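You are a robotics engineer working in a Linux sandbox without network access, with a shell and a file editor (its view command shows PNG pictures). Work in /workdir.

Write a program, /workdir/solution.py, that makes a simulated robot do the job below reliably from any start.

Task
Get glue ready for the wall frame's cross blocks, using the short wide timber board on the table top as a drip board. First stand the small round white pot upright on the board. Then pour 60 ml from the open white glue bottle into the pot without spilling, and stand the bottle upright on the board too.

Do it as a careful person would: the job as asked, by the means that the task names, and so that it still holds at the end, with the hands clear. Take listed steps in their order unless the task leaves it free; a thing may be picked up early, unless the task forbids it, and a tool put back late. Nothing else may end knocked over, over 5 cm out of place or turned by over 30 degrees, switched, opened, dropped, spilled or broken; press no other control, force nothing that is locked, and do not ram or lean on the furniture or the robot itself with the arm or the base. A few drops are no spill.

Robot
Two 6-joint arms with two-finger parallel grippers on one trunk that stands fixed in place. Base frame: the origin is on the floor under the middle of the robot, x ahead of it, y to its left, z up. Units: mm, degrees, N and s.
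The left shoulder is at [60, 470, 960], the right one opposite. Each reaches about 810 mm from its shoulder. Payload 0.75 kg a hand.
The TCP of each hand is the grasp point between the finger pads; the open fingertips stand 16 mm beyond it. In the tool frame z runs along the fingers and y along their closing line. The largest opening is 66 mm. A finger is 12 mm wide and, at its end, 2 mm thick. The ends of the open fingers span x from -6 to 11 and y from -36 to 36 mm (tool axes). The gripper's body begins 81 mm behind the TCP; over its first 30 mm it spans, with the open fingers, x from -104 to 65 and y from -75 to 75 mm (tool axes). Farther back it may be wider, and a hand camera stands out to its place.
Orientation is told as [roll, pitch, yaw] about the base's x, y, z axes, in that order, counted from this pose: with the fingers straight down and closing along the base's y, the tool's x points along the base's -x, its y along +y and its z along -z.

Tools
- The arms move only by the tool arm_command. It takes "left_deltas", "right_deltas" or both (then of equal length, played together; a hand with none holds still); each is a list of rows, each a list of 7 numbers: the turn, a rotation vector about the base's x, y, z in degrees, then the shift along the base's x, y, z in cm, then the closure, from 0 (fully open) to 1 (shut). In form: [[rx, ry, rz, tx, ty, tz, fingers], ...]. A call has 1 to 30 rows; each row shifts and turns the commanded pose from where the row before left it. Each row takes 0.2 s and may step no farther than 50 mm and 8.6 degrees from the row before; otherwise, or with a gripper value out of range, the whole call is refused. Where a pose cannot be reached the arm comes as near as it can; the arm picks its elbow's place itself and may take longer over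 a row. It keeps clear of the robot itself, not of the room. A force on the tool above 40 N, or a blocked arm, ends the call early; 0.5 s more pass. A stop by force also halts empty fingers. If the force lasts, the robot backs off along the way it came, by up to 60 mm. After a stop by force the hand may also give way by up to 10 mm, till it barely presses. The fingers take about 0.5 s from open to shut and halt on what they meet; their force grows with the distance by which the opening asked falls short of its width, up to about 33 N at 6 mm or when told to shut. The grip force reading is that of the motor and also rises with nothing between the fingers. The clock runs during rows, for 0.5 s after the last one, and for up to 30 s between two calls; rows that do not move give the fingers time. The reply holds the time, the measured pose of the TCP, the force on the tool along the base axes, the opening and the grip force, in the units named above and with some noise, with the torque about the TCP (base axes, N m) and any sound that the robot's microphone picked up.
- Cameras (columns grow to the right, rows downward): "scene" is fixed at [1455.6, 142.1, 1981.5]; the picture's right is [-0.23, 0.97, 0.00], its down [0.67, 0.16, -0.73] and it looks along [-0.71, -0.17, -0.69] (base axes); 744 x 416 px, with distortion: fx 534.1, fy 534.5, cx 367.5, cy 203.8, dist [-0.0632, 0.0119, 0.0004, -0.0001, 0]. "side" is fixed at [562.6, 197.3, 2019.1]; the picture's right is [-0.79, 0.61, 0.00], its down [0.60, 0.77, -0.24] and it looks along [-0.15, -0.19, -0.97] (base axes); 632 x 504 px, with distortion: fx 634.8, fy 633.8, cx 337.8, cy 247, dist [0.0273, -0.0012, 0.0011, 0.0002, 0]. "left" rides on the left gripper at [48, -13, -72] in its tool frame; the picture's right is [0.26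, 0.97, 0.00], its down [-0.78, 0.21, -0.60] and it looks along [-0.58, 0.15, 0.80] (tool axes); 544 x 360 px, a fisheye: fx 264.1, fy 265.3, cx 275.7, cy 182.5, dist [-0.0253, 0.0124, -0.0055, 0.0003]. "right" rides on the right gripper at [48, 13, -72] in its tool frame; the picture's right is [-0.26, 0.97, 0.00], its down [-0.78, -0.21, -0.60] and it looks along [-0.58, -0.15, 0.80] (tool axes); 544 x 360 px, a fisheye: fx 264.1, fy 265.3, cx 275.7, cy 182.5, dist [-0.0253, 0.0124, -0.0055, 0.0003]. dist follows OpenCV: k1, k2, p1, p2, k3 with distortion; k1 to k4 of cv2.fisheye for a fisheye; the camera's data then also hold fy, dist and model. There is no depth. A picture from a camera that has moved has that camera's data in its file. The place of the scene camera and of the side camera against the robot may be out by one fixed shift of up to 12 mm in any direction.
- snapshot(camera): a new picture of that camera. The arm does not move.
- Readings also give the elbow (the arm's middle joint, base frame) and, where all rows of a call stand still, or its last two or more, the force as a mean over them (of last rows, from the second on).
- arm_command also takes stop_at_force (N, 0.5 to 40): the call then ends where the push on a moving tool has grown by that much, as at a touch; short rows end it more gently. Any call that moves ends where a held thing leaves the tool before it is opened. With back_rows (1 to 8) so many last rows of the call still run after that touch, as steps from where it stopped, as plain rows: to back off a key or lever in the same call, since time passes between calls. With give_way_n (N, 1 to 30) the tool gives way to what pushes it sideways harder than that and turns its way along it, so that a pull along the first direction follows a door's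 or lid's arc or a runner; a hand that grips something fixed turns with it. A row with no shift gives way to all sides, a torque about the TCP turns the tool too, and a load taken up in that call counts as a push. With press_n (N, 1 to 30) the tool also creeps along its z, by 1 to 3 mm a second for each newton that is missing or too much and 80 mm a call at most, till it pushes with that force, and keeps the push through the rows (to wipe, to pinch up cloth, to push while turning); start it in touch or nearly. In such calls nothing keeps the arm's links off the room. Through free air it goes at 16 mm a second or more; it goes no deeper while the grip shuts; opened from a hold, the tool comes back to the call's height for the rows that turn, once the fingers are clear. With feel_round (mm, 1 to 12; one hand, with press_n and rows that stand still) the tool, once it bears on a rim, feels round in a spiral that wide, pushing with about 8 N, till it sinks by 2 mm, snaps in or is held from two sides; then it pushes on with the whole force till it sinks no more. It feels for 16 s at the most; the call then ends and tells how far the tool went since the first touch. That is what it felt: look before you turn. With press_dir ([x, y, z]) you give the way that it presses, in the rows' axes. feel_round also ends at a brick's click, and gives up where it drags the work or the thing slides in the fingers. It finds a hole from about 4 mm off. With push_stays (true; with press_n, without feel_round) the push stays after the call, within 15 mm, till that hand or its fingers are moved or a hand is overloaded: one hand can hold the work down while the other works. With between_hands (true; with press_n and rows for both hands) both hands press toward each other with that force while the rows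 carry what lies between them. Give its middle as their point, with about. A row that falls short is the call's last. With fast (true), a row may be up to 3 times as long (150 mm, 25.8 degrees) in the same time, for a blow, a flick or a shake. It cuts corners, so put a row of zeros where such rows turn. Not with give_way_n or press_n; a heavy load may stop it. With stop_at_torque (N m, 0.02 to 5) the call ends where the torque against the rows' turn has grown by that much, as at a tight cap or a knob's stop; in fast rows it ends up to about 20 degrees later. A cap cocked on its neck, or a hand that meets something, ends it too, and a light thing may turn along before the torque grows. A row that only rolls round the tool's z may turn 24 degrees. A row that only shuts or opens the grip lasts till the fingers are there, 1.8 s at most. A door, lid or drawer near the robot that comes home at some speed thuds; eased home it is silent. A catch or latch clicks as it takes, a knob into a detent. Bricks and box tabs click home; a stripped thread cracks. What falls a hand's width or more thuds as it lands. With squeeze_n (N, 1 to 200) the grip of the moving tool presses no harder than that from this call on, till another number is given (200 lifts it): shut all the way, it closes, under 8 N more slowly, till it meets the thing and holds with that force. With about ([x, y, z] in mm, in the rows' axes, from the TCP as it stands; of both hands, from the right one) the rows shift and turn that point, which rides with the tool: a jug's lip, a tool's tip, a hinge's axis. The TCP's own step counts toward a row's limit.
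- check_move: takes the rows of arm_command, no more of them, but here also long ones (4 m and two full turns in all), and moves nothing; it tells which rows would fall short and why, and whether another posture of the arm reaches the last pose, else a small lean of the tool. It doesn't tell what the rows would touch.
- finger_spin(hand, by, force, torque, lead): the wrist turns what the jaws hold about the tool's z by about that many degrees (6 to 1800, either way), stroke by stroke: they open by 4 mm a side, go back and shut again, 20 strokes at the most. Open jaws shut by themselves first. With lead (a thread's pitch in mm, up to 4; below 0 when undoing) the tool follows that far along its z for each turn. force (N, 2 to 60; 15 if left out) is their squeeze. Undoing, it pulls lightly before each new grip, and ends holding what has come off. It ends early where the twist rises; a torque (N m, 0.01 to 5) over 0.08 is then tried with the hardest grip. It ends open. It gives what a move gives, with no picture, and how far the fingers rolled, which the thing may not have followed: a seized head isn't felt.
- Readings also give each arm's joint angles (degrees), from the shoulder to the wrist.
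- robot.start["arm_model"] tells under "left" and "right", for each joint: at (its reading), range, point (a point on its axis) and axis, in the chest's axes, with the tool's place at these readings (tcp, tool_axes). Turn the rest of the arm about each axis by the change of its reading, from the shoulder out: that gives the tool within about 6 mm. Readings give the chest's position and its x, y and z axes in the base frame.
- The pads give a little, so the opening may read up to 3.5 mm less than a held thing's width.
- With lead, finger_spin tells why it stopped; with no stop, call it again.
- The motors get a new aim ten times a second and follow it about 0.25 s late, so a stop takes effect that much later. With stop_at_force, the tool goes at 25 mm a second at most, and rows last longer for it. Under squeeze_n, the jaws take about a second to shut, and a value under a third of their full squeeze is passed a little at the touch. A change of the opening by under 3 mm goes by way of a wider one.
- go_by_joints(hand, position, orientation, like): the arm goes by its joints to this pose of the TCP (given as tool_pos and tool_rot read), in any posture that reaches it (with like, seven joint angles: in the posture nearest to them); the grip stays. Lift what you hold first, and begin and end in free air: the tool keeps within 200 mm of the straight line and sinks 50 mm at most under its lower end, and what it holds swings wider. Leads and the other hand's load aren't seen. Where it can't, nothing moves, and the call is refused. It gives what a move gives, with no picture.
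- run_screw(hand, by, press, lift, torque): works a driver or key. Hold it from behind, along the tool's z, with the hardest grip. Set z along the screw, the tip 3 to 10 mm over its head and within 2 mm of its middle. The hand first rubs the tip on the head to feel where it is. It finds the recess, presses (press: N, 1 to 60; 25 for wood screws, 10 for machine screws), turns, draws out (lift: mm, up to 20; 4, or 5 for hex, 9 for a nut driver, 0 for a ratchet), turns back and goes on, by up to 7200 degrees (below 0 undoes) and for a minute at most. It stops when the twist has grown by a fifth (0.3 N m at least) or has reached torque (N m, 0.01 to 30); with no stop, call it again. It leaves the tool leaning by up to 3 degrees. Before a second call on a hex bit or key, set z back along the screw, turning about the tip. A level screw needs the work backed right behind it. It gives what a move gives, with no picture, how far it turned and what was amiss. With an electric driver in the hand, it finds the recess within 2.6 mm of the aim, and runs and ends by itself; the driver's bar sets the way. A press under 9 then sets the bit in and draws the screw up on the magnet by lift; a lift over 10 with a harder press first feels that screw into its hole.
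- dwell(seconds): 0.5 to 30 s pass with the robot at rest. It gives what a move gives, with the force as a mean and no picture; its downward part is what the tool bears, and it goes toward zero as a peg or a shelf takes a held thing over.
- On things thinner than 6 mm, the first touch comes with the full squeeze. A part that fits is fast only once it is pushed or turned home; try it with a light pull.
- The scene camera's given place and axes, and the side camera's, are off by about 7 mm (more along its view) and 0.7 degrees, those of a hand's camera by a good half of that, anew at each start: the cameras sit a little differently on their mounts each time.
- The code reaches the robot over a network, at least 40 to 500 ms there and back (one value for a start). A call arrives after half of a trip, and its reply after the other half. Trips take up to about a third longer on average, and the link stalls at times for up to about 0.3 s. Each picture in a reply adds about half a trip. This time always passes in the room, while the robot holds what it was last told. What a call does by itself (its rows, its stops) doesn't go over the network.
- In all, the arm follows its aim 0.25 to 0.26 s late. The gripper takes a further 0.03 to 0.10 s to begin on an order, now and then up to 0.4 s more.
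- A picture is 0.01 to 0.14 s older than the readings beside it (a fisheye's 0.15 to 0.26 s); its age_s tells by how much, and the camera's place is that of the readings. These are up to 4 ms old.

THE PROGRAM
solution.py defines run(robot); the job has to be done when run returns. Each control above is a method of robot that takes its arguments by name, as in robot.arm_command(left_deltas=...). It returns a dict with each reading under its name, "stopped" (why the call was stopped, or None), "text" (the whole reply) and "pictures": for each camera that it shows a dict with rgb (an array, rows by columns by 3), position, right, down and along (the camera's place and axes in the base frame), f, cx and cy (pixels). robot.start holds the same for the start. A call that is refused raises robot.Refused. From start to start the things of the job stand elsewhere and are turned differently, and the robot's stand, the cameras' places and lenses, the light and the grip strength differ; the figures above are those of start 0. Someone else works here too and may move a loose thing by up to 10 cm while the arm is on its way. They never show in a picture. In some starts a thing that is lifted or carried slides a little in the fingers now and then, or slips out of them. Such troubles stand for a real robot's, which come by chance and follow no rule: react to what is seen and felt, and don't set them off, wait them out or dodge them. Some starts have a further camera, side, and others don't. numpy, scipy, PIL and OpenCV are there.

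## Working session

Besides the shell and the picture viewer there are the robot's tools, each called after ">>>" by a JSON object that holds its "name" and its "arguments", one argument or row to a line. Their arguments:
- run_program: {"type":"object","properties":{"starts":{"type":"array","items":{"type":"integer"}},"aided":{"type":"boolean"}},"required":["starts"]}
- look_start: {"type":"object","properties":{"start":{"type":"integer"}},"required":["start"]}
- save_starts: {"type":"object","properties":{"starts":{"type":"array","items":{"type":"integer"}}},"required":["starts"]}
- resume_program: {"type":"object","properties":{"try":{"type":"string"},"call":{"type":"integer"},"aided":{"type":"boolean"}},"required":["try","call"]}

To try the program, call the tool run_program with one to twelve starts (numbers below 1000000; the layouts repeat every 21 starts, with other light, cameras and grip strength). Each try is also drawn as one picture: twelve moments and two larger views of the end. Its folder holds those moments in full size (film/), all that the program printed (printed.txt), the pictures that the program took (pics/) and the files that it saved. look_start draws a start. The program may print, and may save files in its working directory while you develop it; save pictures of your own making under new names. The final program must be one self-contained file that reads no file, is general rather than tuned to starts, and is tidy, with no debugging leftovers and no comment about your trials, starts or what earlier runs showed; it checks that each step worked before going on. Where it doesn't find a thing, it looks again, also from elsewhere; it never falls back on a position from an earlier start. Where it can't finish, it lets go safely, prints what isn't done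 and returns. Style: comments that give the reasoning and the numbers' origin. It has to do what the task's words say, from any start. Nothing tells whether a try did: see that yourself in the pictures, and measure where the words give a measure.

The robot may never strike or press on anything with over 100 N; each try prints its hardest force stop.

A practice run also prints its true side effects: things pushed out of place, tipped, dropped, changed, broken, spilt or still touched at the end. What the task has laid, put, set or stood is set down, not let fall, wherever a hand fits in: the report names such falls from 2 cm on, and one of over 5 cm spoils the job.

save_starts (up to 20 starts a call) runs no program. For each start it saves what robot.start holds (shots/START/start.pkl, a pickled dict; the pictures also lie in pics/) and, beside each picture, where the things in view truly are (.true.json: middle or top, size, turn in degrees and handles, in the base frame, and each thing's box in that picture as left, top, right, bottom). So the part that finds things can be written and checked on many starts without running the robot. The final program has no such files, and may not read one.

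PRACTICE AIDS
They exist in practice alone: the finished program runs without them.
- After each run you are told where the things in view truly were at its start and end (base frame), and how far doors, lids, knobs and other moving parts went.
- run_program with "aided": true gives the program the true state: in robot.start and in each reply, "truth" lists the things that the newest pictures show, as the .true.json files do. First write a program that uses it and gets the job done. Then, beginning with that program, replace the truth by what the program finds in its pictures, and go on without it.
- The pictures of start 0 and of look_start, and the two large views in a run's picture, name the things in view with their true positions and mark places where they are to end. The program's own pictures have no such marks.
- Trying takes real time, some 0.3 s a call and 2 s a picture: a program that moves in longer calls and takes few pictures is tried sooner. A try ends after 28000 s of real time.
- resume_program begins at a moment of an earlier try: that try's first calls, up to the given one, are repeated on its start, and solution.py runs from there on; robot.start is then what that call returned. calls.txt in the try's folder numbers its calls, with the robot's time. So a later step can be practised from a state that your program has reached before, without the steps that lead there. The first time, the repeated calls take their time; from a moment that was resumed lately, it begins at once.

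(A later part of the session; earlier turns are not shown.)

```bash
cd /workdir/dev && cat src/c_arm.py
```

```text
# ---------------------------------------------------------------- the arms

# From the robot's arm model. Joints here are: azimuth, lean of the upper arm, bend of the elbow (0 is straight),
# and the wrist's swivel, bend and roll.
UPPER_ARM, FOREARM, WRIST_TO_TCP, ELBOW_OFFSET = 305.7, 300.0, 200.0, 11.25
# From shoulder to wrist. Near the full 606 mm the joints' friction reads as a great force and can stop the arm.
EASY_STRETCH, FAR_STRETCH, LAST_STRETCH = 555.0, 588.0, 598.0
FULL_OPENING = 66.0
CRUISE_Z = BENCH_Z + 270        # the gripper's body hangs up to 100 mm under the TCP, and the bottle is 168 tall
# A joint that reverses stays put until its command has crossed a band of friction. These widths are a little under
# those measured, so that making up for them does not overshoot.
FRICTION_BAND = np.array([0.3, 2.1, 1.0, 0.7, 0.7, 0.7])
SAG = np.array([0.0, -1.2, -0.4, 0.0, 0.0, 0.0])        # the arm's weight sets the bands' middles off by that much
FINGERS_DOWN = np.diag([-1.0, 1.0, -1.0])       # the pose from which the readings count the tool's turn

Held = namedtuple("Held", "thing foot axes")     # the thing's pose is in the tool's frame


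class Arm:
    """One arm and its gripper, moved along straight lines with the joints' friction made up for.

    The hand truly lies up to 30 mm and 8 degrees from where it is read. What the pictures show of that is kept in
    error, which shifts the whole arm, and in tilt, which turns its camera. Both hold while the posture stays similar.
    """

    def __init__(self, robot, side):
        self.robot, self.side = robot, side
        self.inward = 1 if side == "right" else -1      # the way to turn toward the robot's middle
        self.shoulder = np.array(robot.start["chest position"]) + [60.0, -470.0 * self.inward, 0.0]
        self.error, self.tilt = np.zeros(3), np.eye(3)
        self.read(robot.start)
        self.mount = mount_error(View(robot.start["pictures"][side]), self.p, self.R)
        self.guess_command()
        self.closure = 0.0
        self.held = None
        self.seat = None                # the bottle's pose in the own camera's frame, as it sat when it was gripped
        self.slid = 0.0                 # how far it has slid down since

    # Kinematics. All of these take stacks of poses as well.

    def pose_at(self, q):
        upper, fore = np.radians(q[..., 1]), np.radians(q[..., 1] + q[..., 2])
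        out = UPPER_ARM * np.sin(upper) + FOREARM * np.sin(fore)
        up = UPPER_ARM * np.cos(upper) + FOREARM * np.cos(fore)
        forearm = about_z(q[..., 0]) @ about_y(q[..., 1] + q[..., 2])
        R = forearm @ about_z(q[..., 3]) @ about_y(q[..., 4]) @ about_z(q[..., 5])
        return self.shoulder + heading(q[..., 0]) * out[..., None] + UP * up[..., None] + WRIST_TO_TCP * R[..., 2], R

    def wrist(self, p, R):
        return p - WRIST_TO_TCP * R[..., 2] - self.shoulder

    def arm_joints(self, p, R):
        w = self.wrist(p, R)
        bend = np.arccos(np.clip((norm(w)**2 - UPPER_ARM**2 - FOREARM**2) / (2 * UPPER_ARM * FOREARM), -1.0, 1.0))
        sag = np.arctan2(FOREARM * np.sin(bend), UPPER_ARM + FOREARM * np.cos(bend))
        return np.stack([bearing(w), lean(unit(w)) - np.degrees(sag), np.degrees(bend)], -1)

    def solve(self, p, R, swivel):
        """The joints for a pose. Of the wrist's two postures, the one whose swivel is nearer to the given one."""
        q = self.arm_joints(p, R)
        M = np.swapaxes(about_z(q[..., 0]) @ about_y(q[..., 1] + q[..., 2]), -1, -2) @ R
        way = np.where(np.abs(wrap(bearing(M[..., 2]) - swivel)) <= 90, 1.0, -1.0)[..., None]
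        wrist = [bearing(way * M[..., 2]), way[..., 0] * lean(M[..., 2]), bearing(way * M[..., 2, :] * [-1, 1, 0])]
        return np.concatenate([q, np.stack(wrist, -1)], -1)

    def radial(self, p):
        return bearing(p - self.shoulder)

    def strain(self, p, R, swivel):
        """Cost of a pose for the arm; about 1 is still harmless."""
        q, stretch = self.solve(p, R, swivel), norm(self.wrist(p, R))
        swivel, bend, roll = np.moveaxis(np.abs(q[..., 3:]), -1, 0)
        # With the wrist stretched, a small turn of the tool can ask half a turn of its joints.
        return (over(stretch, EASY_STRETCH, 20) + over(stretch, FAR_STRETCH, 2.5) + over(stretch, 260, -30)
                + over(q[..., 1], 72, 4) + over(swivel, 150, 10) + over(roll, 160, 5)
                + over(bend, 90, 8) + over(bend, 15, -3))

    # Readings and commands.

    def read(self, reply):
        self.p = reply[self.side + "_tool_pos"] + self.error
        self.levelled = False           # whether error and tilt have been found since the arm last moved
        self.R = Rotation.from_euler("xyz", reply[self.side + "_tool_rot"], degrees=True).as_matrix() @ FINGERS_DOWN
        self.width, self.squeeze = reply[self.side + "_gripper_width"], reply[self.side + "_finger_force"]
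        # The pose tells the arm's joints more finely than their readings do, but not those of a stretched wrist.
        wrist = np.array(reply[self.side + "_joint angles"][4:]) * [self.inward, 1, self.inward]
        self.joints = np.append(self.arm_joints(self.p, self.R), wrist)

    def correct(self, shift):
        self.error, self.shoulder, self.p = self.error + shift, self.shoulder + shift, self.p + shift

    def guess_command(self):
        """No reading tells the command. It lies within the friction bands, so their middles are the best guess."""
        self.command, self.guessed = self.joints + SAG, True
        self.in_band = np.zeros(6)      # where each command lies in its friction band, from -1 to 1

    def lag(self):
        return self.command - self.joints

    def push(self):
        """How far the command lies under the hand. In free air weight keeps that negative, even on the way down."""
        return self.p[2] - self.pose_at(self.command)[0][2]

    def blocked(self):
        """Whether the hand trails its command by twice what friction and load explain.

        The wrist counts as a whole: when it is nearly stretched, its swivel and roll trail widely but cancel out.
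        """
        turned = norm(turn_of(self.pose_at(self.command)[1] @ self.R.T))
        return np.abs(self.lag()[:3]).max() > 6 or turned > 9 or self.push() > 20

    def settle(self, reply, command):
        """Take in the reply to a command. Tells whether the arm got to its end."""
        lag = self.lag()
        before = self.joints  # DEV
        self.read(reply)
        done = not reply["stopped"] and "out of reach" not in reply["text"]
        if done:
            self.in_band = np.clip(self.in_band + 2 * (command - self.joints - lag) / FRICTION_BAND, -1, 1)
            self.command = command
        else:       # the rest of the command is dropped
            note("STOP", self.side, reply["stopped"], self.p, reply[self.side + "_contact_force"], self.joints)  # DEV
            self.guess_command()
        trace("play", self.side, before, self.joints, self.command, self.in_band, reply, bool(self.held))  # DEV
        if self.held and self.width < 1:
            name, self.held = self.held.thing.name, None
            raise Trouble(f"the {name} slipped out of the fingers")
        return done

    def play(self, commands, patience=6):
        """Run through joint commands as rows of arm_command."""
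        commands = np.vstack([self.command, commands])
        p, R = self.pose_at(commands)
        # A row may step 50 mm and 8.6 degrees.
        size = np.maximum(norm(np.diff(p, axis=0)) / 45, norm(turn_of(R[1:] @ np.swapaxes(R[:-1], 1, 2))) / 8)
        steps = [np.linspace(a, b, max(math.ceil(n), 1) + 1)[1:] for a, b, n in zip(commands, commands[1:], size)]
        commands = np.vstack([self.command, *steps])
        for first in range(0, len(commands) - 1, 30):
            part = commands[first:first + 31]
            p, R = self.pose_at(part)
            rows = np.column_stack([turn_of(R[1:] @ np.swapaxes(R[:-1], 1, 2)), np.diff(p, axis=0) / 10,
                                    np.full(len(part) - 1, self.closure)])
            reply = self.robot.arm_command(**{self.side + "_deltas": rows.tolist()})
            if self.settle(reply, part[-1]):
                continue
            # With the elbow bent by under 40 degrees, friction alone can read as the 40 N that stop the arm. Nothing on
            # the bench is heavy enough to resist like that. A brisk move gets through, so go on from two rows ahead.
            if patience and "force" in (reply["stopped"] or "") and self.joints[2] < 40:
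                ahead = first + np.argmin(norm(part - self.joints)) + 2
                return self.play(commands[min(ahead, len(commands) - 1):], patience - 1)
            return False
        return True

    def hop(self, command):
        """Go to a joint command by the joints. Unlike rows, this passes a stretched wrist and sets the command anew."""
        p, R = self.pose_at(command)
        like = np.insert(command + [0, -ELBOW_OFFSET, ELBOW_OFFSET, 0, 0, 0], 2, 0.0)
        like[::2] *= self.inward
        rpy = Rotation.from_matrix(R @ FINGERS_DOWN).as_euler("xyz", degrees=True)
        try:
            reply = self.robot.go_by_joints(hand=self.side, position=(p - self.error).tolist(),
                                            orientation=rpy.tolist(), like=like.tolist())
        except self.robot.Refused as why:  # DEV
            note("hop refused", self.joints, command, str(why))  # DEV
            return self.play([command])  # DEV
        except self.robot.Refused:      # it finds no way near the end of the arm's reach; rows come as near as they can
            return self.play([command])
        self.guessed = False
        return self.settle(reply, command)

    def follow(self, path):
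        """Lead the joints along a path. Each one that reverses gets its command led across its friction band."""
        if self.guessed:        # make the guess true, which moves nothing; a wrong one would pass for a touch later on
            self.guess_command()
            self.hop(self.command)
        commands, in_band, last = [], self.in_band, self.joints
        for q in path:
            # The command crosses by four times the wanted move, so that a tiny move cannot throw a joint far.
            in_band, last = np.clip(in_band + 8 * (q - last) / FRICTION_BAND, -1, 1), q
            commands.append(self.command + q - self.joints + (in_band - self.in_band) * FRICTION_BAND / 2)
        bends = np.array([self.command[4]] + [command[4] for command in commands])
        stretched = (np.minimum(np.abs(bends[1:]), np.abs(bends[:-1])) < 6) | (bends[1:] * bends[:-1] < 0)
        for by_joints, group in itertools.groupby(zip(stretched, commands), key=lambda pair: pair[0]):
            part = [command for _, command in group]
            if not (self.hop(part[-1]) if by_joints else self.play(part)):
                return False
        return True

    def path_to(self, p, R, swivel, speed):
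        """Joints that take the TCP along a straight line, easing in and out, while the wrist's joints turn evenly."""
        goal = self.solve(p, R, swivel)
        goal[3:] = np.clip(goal[3:], [-174, -104, -174], [174, 125, 174])       # the wrist's ranges
        if norm(self.wrist(p, R)) > LAST_STRETCH + 4:
            raise Trouble(f"the {self.side} arm cannot reach the place")
        # A row takes 0.2 s. At 100 mm/s the joints turn by up to 6 degrees a row.
        rows = max(norm(p - self.p) / 0.2, np.abs(goal - self.joints).max() / 0.06) / speed
        t = np.linspace(0, 1, math.ceil(rows) + 2)[1:, None]
        share = (t + t * t * (3 - 2 * t)) / 2
        path = self.joints + share * (goal - self.joints)
        for _ in range(10):
            path[:, :3] += 0.6 * (self.arm_joints(self.p + share * (p - self.p), self.pose_at(path)[1]) - path[:, :3])
        return path

    def move(self, p, R, swivel=None, speed=90.0, within=8.0):
        """Go to a pose at about speed (mm/s), and correct until the reading is within so many mm of it."""
        stops = 0
        for _ in range(5):
            if not self.follow(self.path_to(p, R, self.joints[3] if swivel is None else swivel, speed)):
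                stops += 1
                if stops == 3:
                    raise Trouble(f"something stops the {self.side} arm")
            elif norm(p - self.p) < within and norm(turn_of(R @ self.R.T)) < max(within / 2, 2):
                return
            elif self.blocked():
                self.play([self.joints + SAG])
                raise Trouble(f"the {self.side} hand has run into something")
        note("miss", self.side, p - self.p, turn_of(R @ self.R.T))  # DEV
        if norm(p - self.p) > within + 10 or norm(turn_of(R @ self.R.T)) > within / 2 + 8:
            raise Trouble(f"the {self.side} arm does not get to its place")

    def shift(self, by, **options):
        self.move(self.p + by, self.R, **options)

    def drawn_in(self, p, R, stretch):
        """p, drawn level toward the shoulder until the arm is stretched no more than that."""
        while norm(self.wrist(p, R)) > stretch and norm(self.wrist(p, R) * FLAT) > 50:
            p = p - 2 * unit(self.wrist(p, R) * FLAT)
        return p

    def travel(self, p, R, swivel, within=8.0):
        """Take the empty hand to a pose by way of the cruising height, where it does all its turning."""
        if norm(p - self.p) > 70 or norm(turn_of(R @ self.R.T)) > 30:
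            self.correct(-self.error)
            self.tilt = np.eye(3)
            if self.p[2] < CRUISE_Z - 30:
                overhead = self.drawn_in(self.p * FLAT + CRUISE_Z * UP, self.R, EASY_STRETCH)
                self.move(overhead, self.R, speed=140, within=30)
            if p[2] < CRUISE_Z - 10:
                overhead = self.drawn_in(p * FLAT + CRUISE_Z * UP, R, EASY_STRETCH)
                self.move(overhead, R, swivel, speed=140, within=30)
        self.move(p, R, swivel, speed=120, within=within)

    def park(self):
        """Fingers down, in front of the own shoulder and short of the bench."""
        self.travel(self.shoulder + [240.0, 0.0, 210.0], tool_axes(0.0, 90.0), 0.0, within=30)

    def roll(self, angle, per_row):
        """Turn the last joint alone, so that the others stay where friction holds them."""
        steps = np.linspace(0, angle, math.ceil(abs(angle) / per_row) + 1)[1:]
        return self.follow(self.joints + np.outer(steps, np.eye(6)[5]))

    def tipping(self):
        """How far the tool is rolled to its right about its fingers, from closing level with the camera underneath."""
        return np.degrees(np.arctan2(self.R[2, 1], -self.R[2, 0]))

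    def rise(self, by):
        """Go up by that much, and as little back as the arm's reach allows."""
        self.move(self.drawn_in(self.p + by * UP, self.R, FAR_STRETCH), self.R, speed=60, within=12)

    def open_to(self, width):
        """Set the fingers and give them time to get there."""
        self.closure, self.held = 1 - width / FULL_OPENING, None
        self.play([self.command] * 2)

    def view(self):
        return View(self.robot.snapshot(camera=self.side)["pictures"][self.side], self)

    # Holding a thing.

    def grip(self, thing, foot, axes):
        """Shut on a thing that has this pose in the tool's frame."""
        self.open_to(0)
        note("width", self.width)  # DEV
        if not thing.grip_widths[0] < self.width < thing.grip_widths[1]:
            raise Trouble(f"the fingers did not close on the {thing.name}")
        if thing is BOTTLE:
            view, foot_at, axes_at = self.view(), self.p + self.tilt.T @ self.R @ foot, self.tilt.T @ self.R @ axes
            drop = collar_drop(view, foot_at, axes_at) or 0.0
            if drop > 8:        # good grips read up to 2
                raise Trouble("the fingers are too high on the bottle or too short of it")
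            self.seat = view.axes @ (foot_at - drop * axes_at[:, 2] - view.eye), view.axes @ axes_at
        self.held, self.slid = Held(thing, foot, axes), 0.0

    def carried(self):
        """The pose of the held thing."""
        return self.p + self.R @ self.held.foot, self.R @ self.held.axes

    def follow_slide(self):
        """Follow up a slide of the held bottle. The hand's own camera tells that to about 3 mm."""
        view = self.view()
        slid = collar_drop(view, view.eye + self.seat[0] @ view.axes, view.axes.T @ self.seat[1])
        if slid is not None and abs(slid - self.slid) > 3:
            self.held = self.held._replace(foot=self.held.foot - (slid - self.slid) * self.held.axes[:, 2])
            self.slid = slid

    def holds_badly(self):
        """Whether the fingers have got near the bottle's shoulder, where it would slip out, or have lost their hold."""
        loose = self.width < BOTTLE.grip_widths[0] or self.squeeze < 8      # a sound grip reads 18 to 33 N
        return self.held.thing is BOTTLE and (abs(self.slid) > 12 or loose)

    def check_hold(self):
        self.follow_slide()
        if self.holds_badly():
            raise Trouble("the bottle has slid in the fingers")

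    def carry(self, foot, R, swivel=None, **options):
        """Bring the held thing's foot to a point, or as near as the arm reaches, with the tool at R."""
        self.move(self.drawn_in(foot - R @ self.held.foot, R, LAST_STRETCH), R, swivel, **options)

    def touch_down(self, gap, sure):
        """Lower the held thing, which hangs about gap over its support, until that bears it.

        The part of the way that is sure to be free goes at once, the rest in steps of 5 mm. A hand that friction holds
        stops sinking too, so there has to be a push as well: 6 mm of it press with about 4 N.
        """
        line, R, lowest = self.p.copy(), self.R, self.p[2] - gap - 35
        stalls, free_lag = 0, self.lag()
        for step in [max(sure, 5)] + [5] * 40:
            z = self.p[2]
            line[2] = z - step
            self.follow(self.path_to(line, R, self.joints[3], 50))
            stalls = stalls + 1 if z - self.p[2] < 1.5 else 0
            trace("sink", self.p[2] - lowest - 35, self.command - self.joints)  # DEV
            if self.push() < -2:
                free_lag = self.lag()
            if self.push() > (6 if stalls > 1 else 20):
                note("touch at", self.p[2] - lowest - 35, self.push(), free_lag)  # DEV
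                self.play([self.joints + free_lag])     # or the hand would drop as it lets go
                return
            if self.p[2] < lowest:
                break
        raise Trouble(f"there is nothing under the {self.held.thing.name} to stand it on")
```

```bash
cd /workdir/dev && cat src/d_plan.py
```

```text
# ---------------------------------------------------------------- planning

# The gripper's body as given, and the wrist behind it, as points in the tool's frame.
HAND = np.vstack([np.stack(grid(np.linspace(-104, 65, 7), np.linspace(-75, 75, 7), (-81, -111)), -1),
                  oval(45.0, -160.0, 8), oval(45.0, -200.0, 8)])
BODY_GRIP_Z = 90.0      # well under the bottle's shoulder, yet so high that the hand's body clears bench and board
HOVER = 28.0            # things are carried this far over the board: heights are read up to 20 mm off
# Wrist postures. The bottle's arm keeps its wrist hinged sideways, which leaves the last joint room to pour.
HINGED_DOWN, HINGED_SIDEWAYS = 0.0, 70.0


def crowding(p, R, places):
    """Cost of the hand's body coming within 20 mm of the bench or of the boxes round the things at places."""
    points = p[..., None, :] + HAND @ np.swapaxes(R, -1, -2)
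    gap = points[..., 2] - BENCH_Z
    for thing, foot, axes in places:
        gap = np.minimum(gap, np.max(np.abs((points - foot) @ axes) - thing.solid.max(0), -1))
    return over(gap.min(-1), 20, -6)


def board_margin(board, points):
    """How far inside the board's edges the points lie."""
    foot, axes = board
    return np.min(BOARD_SIZE[:2] / 2 - np.abs((points - foot) @ axes)[..., :2], -1)


def board_spots(board, radius):
    """Places on the board for a foot of that radius, and what it costs to be near an edge there."""
    foot, axes = board
    spots = foot + np.stack(grid(np.arange(-105, 106, 7.5), np.arange(-30, 31, 7.5), [BOARD_SIZE[2]]), -1) @ axes.T
    spare = board_margin(board, spots) - radius
    keep = spare >= 9       # things are set down to within about that much
    return spots[keep], over(spare[keep], 33, -12) + over(spare[keep], 15, -4)


def nearness(distance):
    """Cost of the bottle standing so far from the pot. They would touch at 65 to 74 mm, as the oval is turned."""
    return over(distance, 120, -22) + over(distance, 90, -4)


def choose_pot_spot(board, pot_arm, bottle_arm, places):
    """A place that both arms reach and that leaves room for the bottle.

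    With level fingers an arm reaches 715 mm from its shoulder with ease and 772 mm at its far stretch. Pouring needs
    a reserve, since the tipped bottle's weight draws the hand short.
    """
    def level_reach(points, reserve):
        distance = norm((points - bottle_arm.shoulder) * FLAT)
        return over(distance, 715, 25) + over(distance + reserve, 772, 4)

    spots, cost = board_spots(board, POT_FOOT)
    others, other_cost = board_spots(board, BOTTLE_HALF.mean())
    cost += over(norm((spots - pot_arm.shoulder) * FLAT), 680, 22) + level_reach(spots, 10)
    cost += sum(over(norm((spots - foot) * FLAT), 100, -6) for _, foot, _ in places)
    cost += np.min(other_cost + level_reach(others, 0) + nearness(norm(spots[:, None] - others)), 1)
    return spots[np.argmin(cost + norm(spots - board[0]) / 1000)]


def upright_axes(held, azimuth, slant=0.0):
    """The tool's axes that face azimuth and hold a thing upright, however it sits in the fingers; raised by slant."""
    R = tool_axes(0.0, 0.0)
    R = turn(turn_between(R @ held.axes[:, 2], UP)) @ R
    return about_z(azimuth) @ about_y(-slant) @ about_z(-azimuth_of(R)) @ R


def plan_landing(arm, held, spots, spot_cost, places):
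    """Cost, place of the foot and tool's axes for standing a held thing on the best of spots.

    To reach far, the fingers are raised by a slant: the thing then lands on the edge of its foot and rights itself,
    about a point halfway up to the grip. The bottle would topple from 28 degrees, the squat pot from 60.
    """
    swivel, easy_turn, easy_slant = (HINGED_DOWN, 0, 10.0) if held.thing is POT else (HINGED_SIDEWAYS, 20, 3.5)
    if held is arm.held:        # going over to the wrist's other posture would swing the thing about
        swivel = arm.joints[3]
    plans = []
    for turned, slant in zip(*grid(np.arange(-36, 37, 6), np.arange(0, 2.6, 0.5) * easy_slant)):
        R = upright_axes(held, arm.radial(spots) + turned, slant)
        feet = spots + (held.foot @ held.axes[:, 2]) / 2 * (R @ held.axes[:, 2]) * FLAT
        p = feet - R @ held.foot
        cost = spot_cost + arm.strain(p + HOVER * UP, R, swivel)
        cost += ((turned - easy_turn) / 40)**2 + (slant / easy_slant)**2
        best = np.argsort(cost)[:12]        # the hand's room is costly to work out
        cost = cost[best] + crowding(p[best], R[best], places)
        plans.append((cost.min(), feet[best[cost.argmin()]], R[best[cost.argmin()]]))
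    return min(plans, key=lambda plan: plan[0])


def plan_bottle_landing(arm, held, board, pot_foot, places, hovering_at=None):
    spots, cost = board_spots(board, BOTTLE_HALF.mean())
    cost += nearness(norm((spots - pot_foot) * FLAT))
    if hovering_at is not None:     # among spots that are as good, stay
        cost += np.minimum(norm((spots - hovering_at) * FLAT), 20) / 40
    return plan_landing(arm, held, spots, cost, places)


def rim_grip(foot, azimuth, down, side):
    """The pose that pinches the pot's wall on its left (side 1) or right (-1), one finger inside and one outside."""
    # The fingers widen toward the hand, and the flatter they lie the sooner their lower edge meets the rim behind
    # the pinch. So they go in a little ahead of the pot's middle, and less deep when flat.
    z = POT_HEIGHT + np.interp(down, [30, 45, 55], [3, -2, -7])
    p = foot + UP * z + heading(azimuth + 90 * side) * (POT_RIM - 2.5) + heading(azimuth) * 6
    return p, turn(-7 * side * heading(azimuth)) @ tool_axes(azimuth, down)       # the wall flares by 7 degrees


def plan_pot_grip(arm, foot, spot, places):
    """Azimuth, pitch and side of a pinch that also suits standing the pot on spot. Steep is safe, flat reaches far."""
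    turns, plans = np.arange(-40.0, 41, 5), []
    for down, side in itertools.product(range(30, 66, 5), (-1, 1)):
        p, R = rim_grip(foot, arm.radial(foot) + turns, down, side)
        cost = arm.strain(p, R, HINGED_DOWN) + crowding(p, R, places) + (turns / 40)**2
        held = Held(POT, (foot - p[0]) @ R[0], R[0].T)
        cost += plan_landing(arm, held, spot[None], 0.0, places)[0] + over(down, 62, -15) + over(down, 55, -3.5)
        plans.append((cost.min(), arm.radial(foot) + turns[cost.argmin()], down, side))
    return min(plans)[1:]


def pour_pose(rim, held, azimuth, down, roll):
    """The tool's pose at a roll, for the bottle as it is held.

    Drips fall straight down and a full stream lands 20 mm ahead, so the mouth stays 10 mm short of the middle
    of the rim. It comes down as the bottle tips, at the rate that a pure roll gives, to 36 mm over the rim.
    """
    R = tool_axes(azimuth, down, roll)
    along = R @ held.axes[:, 2]
    foot_clear = MOUTH_Z * along[..., 2] + BOTTLE_HALF[1] * norm(along * FLAT) + 22 - POT_HEIGHT
    height = np.maximum(36 + 1.15 * np.maximum(93 - lean(along), 0), foot_clear)
    mouth = rim - 10 * unit(along * FLAT) + UP * height[..., None]
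    return mouth - MOUTH_Z * along - R @ held.foot, R


def plan_pour(arm, held, pot_foot, places):
    """Cost, azimuth and pitch of the tool for pouring. The tool points left of the pot and tips to its right."""
    grip_down = lean(upright_axes(held, 0.0)[:, 2]) - 90
    turns, down = grid(np.arange(10, 51, 5), np.arange(5, 31, 5))
    azimuth, cost = arm.radial(pot_foot) + turns, ((down - grip_down) / 15)**2 + ((turns - 28) / 20)**2
    for roll in (70.0, 100.0):
        p, R = pour_pose(pot_foot + UP * POT_HEIGHT, held, azimuth, down, roll)
        cost += (arm.strain(p, R, HINGED_SIDEWAYS) + crowding(p, R, places)) / 2
    return cost.min(), azimuth[cost.argmin()], down[cost.argmin()]


def plan_bottle_grip(arm, bottle, board, pot_foot, places):
    """Azimuth and pitch for gripping the bottle across its narrow way, with a view to pouring and standing it."""
    foot, axes = bottle
    end, skew = grid((0, 180), np.arange(-35, 36, 5))
    azimuth, plans = bearing(axes[:, 0]) + end + skew, []
    for down in (5.0, 10.0, 15.0, 20.0, 25.0):
        p, R = foot + UP * BODY_GRIP_Z, tool_axes(azimuth, down)
        # Skewed by 35 degrees the bottle is 52 mm wide, which still leaves 7 mm beside each finger.
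        cost = (skew / 18)**2 + over(down, 20, -12) + over(down, 20, 8)
        for back in (0, 55, 110):
            pose = p - heading(azimuth) * back, R
            cost += (arm.strain(*pose, HINGED_SIDEWAYS) + crowding(*pose, places)) / 2
        in_tool = tool_axes(0.0, down).T
        held = Held(BOTTLE, -BODY_GRIP_Z * in_tool[:, 2], in_tool)
        cost += plan_pour(arm, held, pot_foot, places)[0] + plan_bottle_landing(arm, held, board, pot_foot, places)[0]
        plans.append((cost.min(), azimuth[cost.argmin()], down))
    note("plan bottle", np.array(min(plans)))  # DEV
    return min(plans)[1:]


# How a hand's camera looks at a place: at a point so high over it, from out mm away and up mm higher, and so many
# degrees off the tool's direction. The picture spans 76 degrees from that direction; the fingertips show at 28.
Stance = namedtuple("Stance", "height out up off")
WIDE_LOOK = Stance(0, 200, 360, 22)         # through the clear field over the fingertips
CLOSE_LOOK = Stance(50, 165, 250, 31)       # the fingers pass well over the bottle
BOARD_LOOK = Stance(80, 280, 290, 33)       # takes in a bottle that hangs over the board
GLUE_LOOK = Stance(50, 145, 175, 38)        # takes in the pot's far wall and the bottle's mouth over it


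def plan_overlook(arm, place, stance):
    """A pose, rolled over so that the camera is on top, that shows a place midway between the fingers.

    The tool points inward of the place: that gives the wrist room for the half turn and leaves room for the other hand.
    """
    turns, = grid(np.arange(5, 46, 5))
    down = np.degrees(np.arctan2(stance.up, stance.out)) - stance.off
    R = tool_axes(arm.radial(place) + arm.inward * turns, down, 180.0)
    camera = [48.0, 13.0 * arm.inward, -72.0] + arm.mount       # the fingers pass about 90 mm from it
    sight = unit(about_y(-stance.off)[:, 2] - [0, camera[1] / 90, 0]) * math.hypot(stance.out, stance.up)
    p = place + UP * stance.height - R @ (camera + sight)
    best = np.argmin(arm.strain(p, R, 60.0 * arm.inward) + ((turns - 18) / 15)**2)
    return p[best], R[best], 60.0 * arm.inward
```

```bash
cd /workdir/dev && sed -n 1,250p src/e_job.py
```

```text
# ---------------------------------------------------------------- the job

# Search merit and fit quality: true finds score about 0.3 to 0.5 in both, look-alikes 0.2 at most.
GOOD_MERIT, GOOD_FIT, SURE_FIT = 0.14, 0.22, 0.37
TURNED_OVER = 1.7       # spread of a search after the wrist has turned over, which can reverse the hand's errors
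BOARD_Z = BENCH_Z + BOARD_SIZE[2]
ML_PER_DEGREE = 13.0    # near level, the glue's surface in the bottle is 150 by 64 mm and swings about the lip
ENOUGH_ML = DOSE_ML - 4         # tipping the bottle anew would add more than twice what is missing
SAFE_ROLL = 62.0        # even a nearly full bottle would not run before about 68 degrees


class Job:
    def __init__(self, robot):
        self.robot = robot
        self.right, self.left = Arm(robot, "right"), Arm(robot, "left")
        self.cameras = [camera for camera in ("scene", "side") if camera in robot.start["pictures"]]
        self.at = {}            # the poses of the standing things, by name
        self.refuted = {}       # the places where a close look has just found nothing, by name
        self.origin = {}        # for each arm, the joints with which it had lifted its thing, and by how much
        self.volume = 0.0
        self.undone = ["the pot is not on the board", "the glue is not poured", "the bottle is not on the board"]

    def places(self, *things):
        return [(thing, *self.at[thing.name]) for thing in things if thing.name in self.at]

    def on_board(self, thing):
        return thing.name in self.at and self.at[thing.name][0][2] == BOARD_Z

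    def support(self, thing, foot):
        """The height at which a thing stands whose foot is seen there. Near the board's edge, that seen decides."""
        if thing is BOARD or board_margin(self.at["board"], foot) + (foot[2] - (BENCH_Z + BOARD_Z) / 2) / 2 < 0:
            return BENCH_Z
        return BOARD_Z

    # Looking.

    def sightings(self, view, thing, centre, span, last):
        """Good finds of a thing round centre or on the board, as (merit, Fit). Those near its last pose count more."""
        areas = [(centre * FLAT + UP * BENCH_Z, span)]
        if thing is not BOARD and norm((self.at["board"][0] - centre) * FLAT) < max(span) + BOARD_SIZE[0] / 2:
            areas.append((self.at["board"][0] * FLAT + UP * BOARD_Z, (144, 144)))
        others = [foot for other, foot, _ in self.places(POT, BOTTLE) if thing is not other and thing is not BOARD]
        found = []
        for middle, half in areas:
            guesses = [last] if last and last[0][2] == middle[2] else []
            for merit, f in search(view, thing, middle, half, guesses):
                if guesses and norm((f.foot - last[0]) * FLAT) < 40:     # there, a good contour is proof enough
                    merit = max(1.5 * merit, f.quality * GOOD_MERIT / GOOD_FIT)
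                free = all(norm((f.foot - other) * FLAT) > 55 for other in others)
                if merit > GOOD_MERIT and free and self.support(thing, f.foot) == middle[2]:
                    found.append((merit, f))
        return found

    def locate(self, views, thing, last):
        """Find a thing anywhere in reach: in the fixed cameras' views, or else with the free hands' cameras."""
        centre = np.array([580.0, 0.0, BENCH_Z])        # of that part of the bench which the arms reach
        found = [entry for view in views for entry in self.sightings(view, thing, centre, (288, 624), last)]
        if thing.name in self.refuted:
            place = self.refuted.pop(thing.name)
            found = [entry for entry in found if norm((entry[1].foot - place) * FLAT) > 40]
        for arm, y in ((self.right, -150), (self.left, 150), (self.right, -400), (self.left, 400)):
            if not found and not arm.held:
                arm.travel(*plan_overlook(arm, centre + [0, y, 0], WIDE_LOOK), within=30)
                found = self.sightings(arm.view(), thing, centre + [0, y, 0], (240, 240), last)
                arm.park()
        if not found:
            raise Trouble(f"the {thing.name} is nowhere to be seen")
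        best = max(found, key=lambda entry: entry[0])[1]
        foot = np.mean([f.foot for _, f in found if norm(f.foot - best.foot) < 25], 0)
        self.at[thing.name] = foot * FLAT + UP * self.support(thing, best.foot), best.axes
        note("located", thing.name, self.at[thing.name][0] - true(thing)[0], [round(float(m), 2) for m, _ in found])  # DEV

    def survey(self):
        """Find everything that is not in a hand, afresh."""
        views = [View(self.robot.snapshot(camera=camera)["pictures"][camera]) for camera in self.cameras]
        before, self.at = self.at, {}
        for thing, in_hand in ((BOARD, None), (POT, self.right.held), (BOTTLE, self.left.held)):
            if not in_hand:
                self.locate(views, thing, before.get(thing.name))

    def level(self, view, thing, f, z):
        """Take in the fit of a standing thing in a hand's view.

        Such a thing is upright and at a known height, so its tilt and height in the view are the hand's errors. So are
        the first 25 mm of its shift, unless the hand has been levelled already; the rest is a move of the thing.
        """
        arm = view.arm
        shift = (self.at[thing.name][0] - f.foot) * FLAT
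        shift *= 0 if arm.levelled else 25 / max(norm(shift), 25)
        self.at[thing.name] = (f.foot + shift) * FLAT + z * UP, f.axes
        arm.correct(self.at[thing.name][0] - f.foot)
        arm.tilt, arm.levelled = arm.tilt @ f.tilt, True
        view.place_camera()
        if thing is BOARD and self.on_board(POT):
            # Seen broadside, the board can tell its distance 25 mm wrong. The round pot on it sets bounds to that;
            # blur makes it look up to 3 % too large, which is 13 mm too near.
            pot = track(view, POT, *self.at["pot"], (15, 15, 15, 1, 1, 1))
            ray = unit(self.at["board"][0] - view.eye)
            nearer = (BOARD_Z - pot.foot[2]) / ray[2]
            note("ranged", nearer, pot.quality)  # DEV
            if pot.quality > GOOD_FIT and abs(nearer) < 35:
                arm.correct((nearer - np.clip(nearer, -3, 13)) * ray)
                view.place_camera()

    def inspect(self, arm, thing, stance):
        """Look down on a thing with a hand's camera, following it if it has been moved. Gives the levelled view."""
        tilt, aimed = np.eye(3), False
        for _ in range(4):
            foot, axes = self.at[thing.name]
            p, R, swivel = plan_overlook(arm, foot, stance)
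            arm.travel(p, tilt @ R, swivel, within=6 if aimed else 16)
            view = arm.view()
            found = self.sightings(view, thing, foot, (144, 144), (foot, axes))
            if not found:
                self.refuted[thing.name] = foot
                break
            f = max(found, key=lambda entry: entry[0])[1]
            judge("inspect %s" % [round(float(m), 2) for m, _ in found], thing, view, f)  # DEV
            z = self.support(thing, f.foot)
            if norm(f.foot - foot) > 70:
                self.at[thing.name] = f.foot * FLAT + z * UP, f.axes
                continue
            self.level(view, thing, f, z)
            # A hand that is far off its stance may hide a part of the thing behind a finger, which spoils the fit.
            miss = (self.at[thing.name][0] - arm.p) @ arm.tilt.T @ arm.R - (foot - p) @ R
            note("aim", miss)  # DEV
            if aimed or norm(miss) < 0.08 * math.hypot(stance.out, stance.up):
                return view
            tilt, aimed = arm.tilt, True
        raise Trouble(f"the {thing.name} cannot be made out from close by")

    def update(self, view, thing, spread=1.0):
        """Follow up a standing thing in a hand's view, and level the view by it."""
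        arm, (foot, axes) = view.arm, self.at[thing.name]
        slack = (15, 15, 1.5, 0.4, 0.4, 6) if arm.levelled else (15, 15, 10, 4, 4, 6)
        for passes_left in (2, 1, 0):
            f = track(view, thing, foot, axes, slack, spread=spread)
            judge("update", thing, view, f)  # DEV
            if arm.levelled or f.quality > 1.5 * GOOD_FIT or not passes_left:
                break
            arm.tilt = arm.tilt @ f.tilt        # a tilt of over 6 degrees is only found by stages
            view.place_camera()
        if f.quality < GOOD_FIT:
            raise Trouble(f"the {thing.name} is not where it was")
        self.level(view, thing, f, foot[2])

    def update_on_board(self, view, thing):
        """Correct and give the pose of a thing that stands on the board, from a view that is levelled by the board."""
        f = track(view, thing, *self.at[thing.name], (15, 15, 8, 2, 2, 8))
        judge("on board", thing, view, f)  # DEV
        if f.quality < GOOD_FIT:
            raise Trouble(f"the {thing.name} is not where it was")
        ray = shown(view, f)[0] - view.eye      # where the line of sight to its foot meets the board
        self.at[thing.name] = (view.eye + ray * (BOARD_Z - view.eye[2]) / ray[2]) * FLAT + BOARD_Z * UP, f.axes
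        return self.at[thing.name]

    def confirm(self, arm, thing):
        """A last look before the fingers go round a thing. Only a part of it shows, but that tells if it is gone."""
        view = arm.view()
        f = track(view, thing, *self.at[thing.name], (15, 15, 5, 4, 4, 6))
        judge("confirm", thing, view, f)  # DEV
        if f.quality < 0.7 * GOOD_FIT or norm((f.foot - self.at[thing.name][0]) * FLAT) > 14:
            raise Trouble(f"the {thing.name} is not where it was")

    @staticmethod
    def update_held(view, arm):
        """Correct the pose of a held thing from the other hand's levelled view. Tells whether it was seen."""
        held, pivot = arm.held, arm.p
        foot, axes = arm.carried()
        thing, f = TIPPED_BOTTLE if held.thing is BOTTLE and lean(axes[:, 2]) > 45 else held.thing, None
        # A held thing can swing about the fingers' closing line, and the wrist's roll is read some degrees off.
        # So if it is not found well at once, it is sought turned in these ways too.
        swings = [(15, 0), (-15, 0), (30, 0), (-30, 0)] if thing is POT else [(7, 0), (-7, 0), (0, 6), (0, -6)]
        for swing in [(0, 0), *swings]:
            swung = turn(arm.R[:, 1:] @ swing)
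            start = pivot + swung @ (foot - pivot)
            tried = track(view, thing, start, swung @ axes, (12, 12, 10, 5, 5, 8), pivot)
            if not f or tried.quality > f.quality + 0.03:
                f, shift, in_tool = tried, tried.tilt @ (tried.foot - start), arm.R.T @ tried.tilt @ swung
            if f.quality > SURE_FIT:
                break
        judge("held %d,%d" % swing, held.thing, view, f, pivot)  # DEV
        if f.quality < GOOD_FIT:
            return False
        arm.held = Held(held.thing, in_tool @ arm.R @ held.foot, arm.R.T @ f.tilt @ f.axes)
        # From this far, blur makes the small white pot look about 2 % too large, and so too near.
        arm.correct(shift + (0.02 * (f.foot - view.eye) if held.thing is POT else 0))
        return True

    def stands_on_board(self, thing, view=None):
        """Whether a thing stands upright with its whole foot on the board, in a view that is levelled by the board."""
        if not self.on_board(thing):
            return False
        foot, axes = self.update_on_board(view or self.inspect(self.right, BOARD, BOARD_LOOK), thing)
        spare = board_margin(self.at["board"], foot + thing.solid[thing.solid[:, 2] == 0] @ axes.T).min()
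        note("STANDS", thing.name, "spare", spare, "true margin", board_margin((true(BOARD)[0], about_z(true(BOARD)[1])), true(thing)[0]))  # DEV
        return spare > -3       # the fits are good to about that much

    # Taking up and setting down.

    def take_up(self, arm, thing, foot, axes):
        """Shut on a thing that has this pose in the tool's frame, and lift it to the carrying height."""
        arm.grip(thing, foot, axes)
        rise = BOARD_Z + HOVER - self.at.pop(thing.name)[0][2]
        self.origin[arm] = arm.joints, 0.0
        arm.rise(rise)
        self.origin[arm] = arm.joints, rise

    def carry_back(self, arm):
        """Bring the held thing over the place where it came from, which is known to be clear."""
        joints, _ = self.origin[arm]
        p, R = arm.pose_at(joints)
        if norm((p - arm.p) * FLAT) > 20:
            arm.move(p + max(arm.slid, 0) * UP, R, joints[3], speed=60)

    def put_back(self, arm):
        self.carry_back(arm)
        arm.touch_down(self.origin[arm][1], sure=0)
        self.let_go(arm)

    def let_go(self, arm):
        """Open, and leave the way that the fingers came: up from the pot's rim, back from the bottle."""
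        if arm is self.right:
            arm.open_to(14)     # a leaning pot slides gently down between the fingers
            arm.open_to(36)     # wider, and the inner finger would meet the wall as the pot narrows
            arm.rise(45)
        else:
            arm.open_to(FULL_OPENING)
            arm.shift(-75 * heading(azimuth_of(arm.R)) + 10 * UP, speed=60, within=15)
        arm.closure = 0.0

    def set_down(self, arm, watcher, plan):
        """Stand the held thing on the board; plan() gives the landing as things stand at the moment.

        The other hand's camera sees thing and board together, so that neither arm's error matters.
        """
        thing, seen = arm.held.thing, [False]
        for _ in range(5):
            _, spot, R = plan()
            note("set_down", spot + HOVER * UP - arm.carried()[0], "lean", lean(arm.carried()[1][:, 2]), true(thing)[2], "slant", lean(R @ arm.held.axes[:, 2]), "error", arm.error, "margin", board_margin(self.at["board"], spot), "stretch", norm(arm.wrist(spot + HOVER * UP - R @ arm.held.foot, R)))  # DEV
            if seen[-1] and norm((spot - arm.carried()[0]) * FLAT) < 6 and lean(arm.R @ R[2]) < 5:
                break
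            arm.carry(spot + HOVER * UP, R, speed=80, within=4)
            if thing is BOTTLE:
                arm.follow_slide()
            view = watcher.view()
            self.update(view, BOARD)
            seen.append(self.update_held(view, arm))
        if not any(seen):
            raise Trouble(f"the {thing.name} cannot be seen over the board")
```

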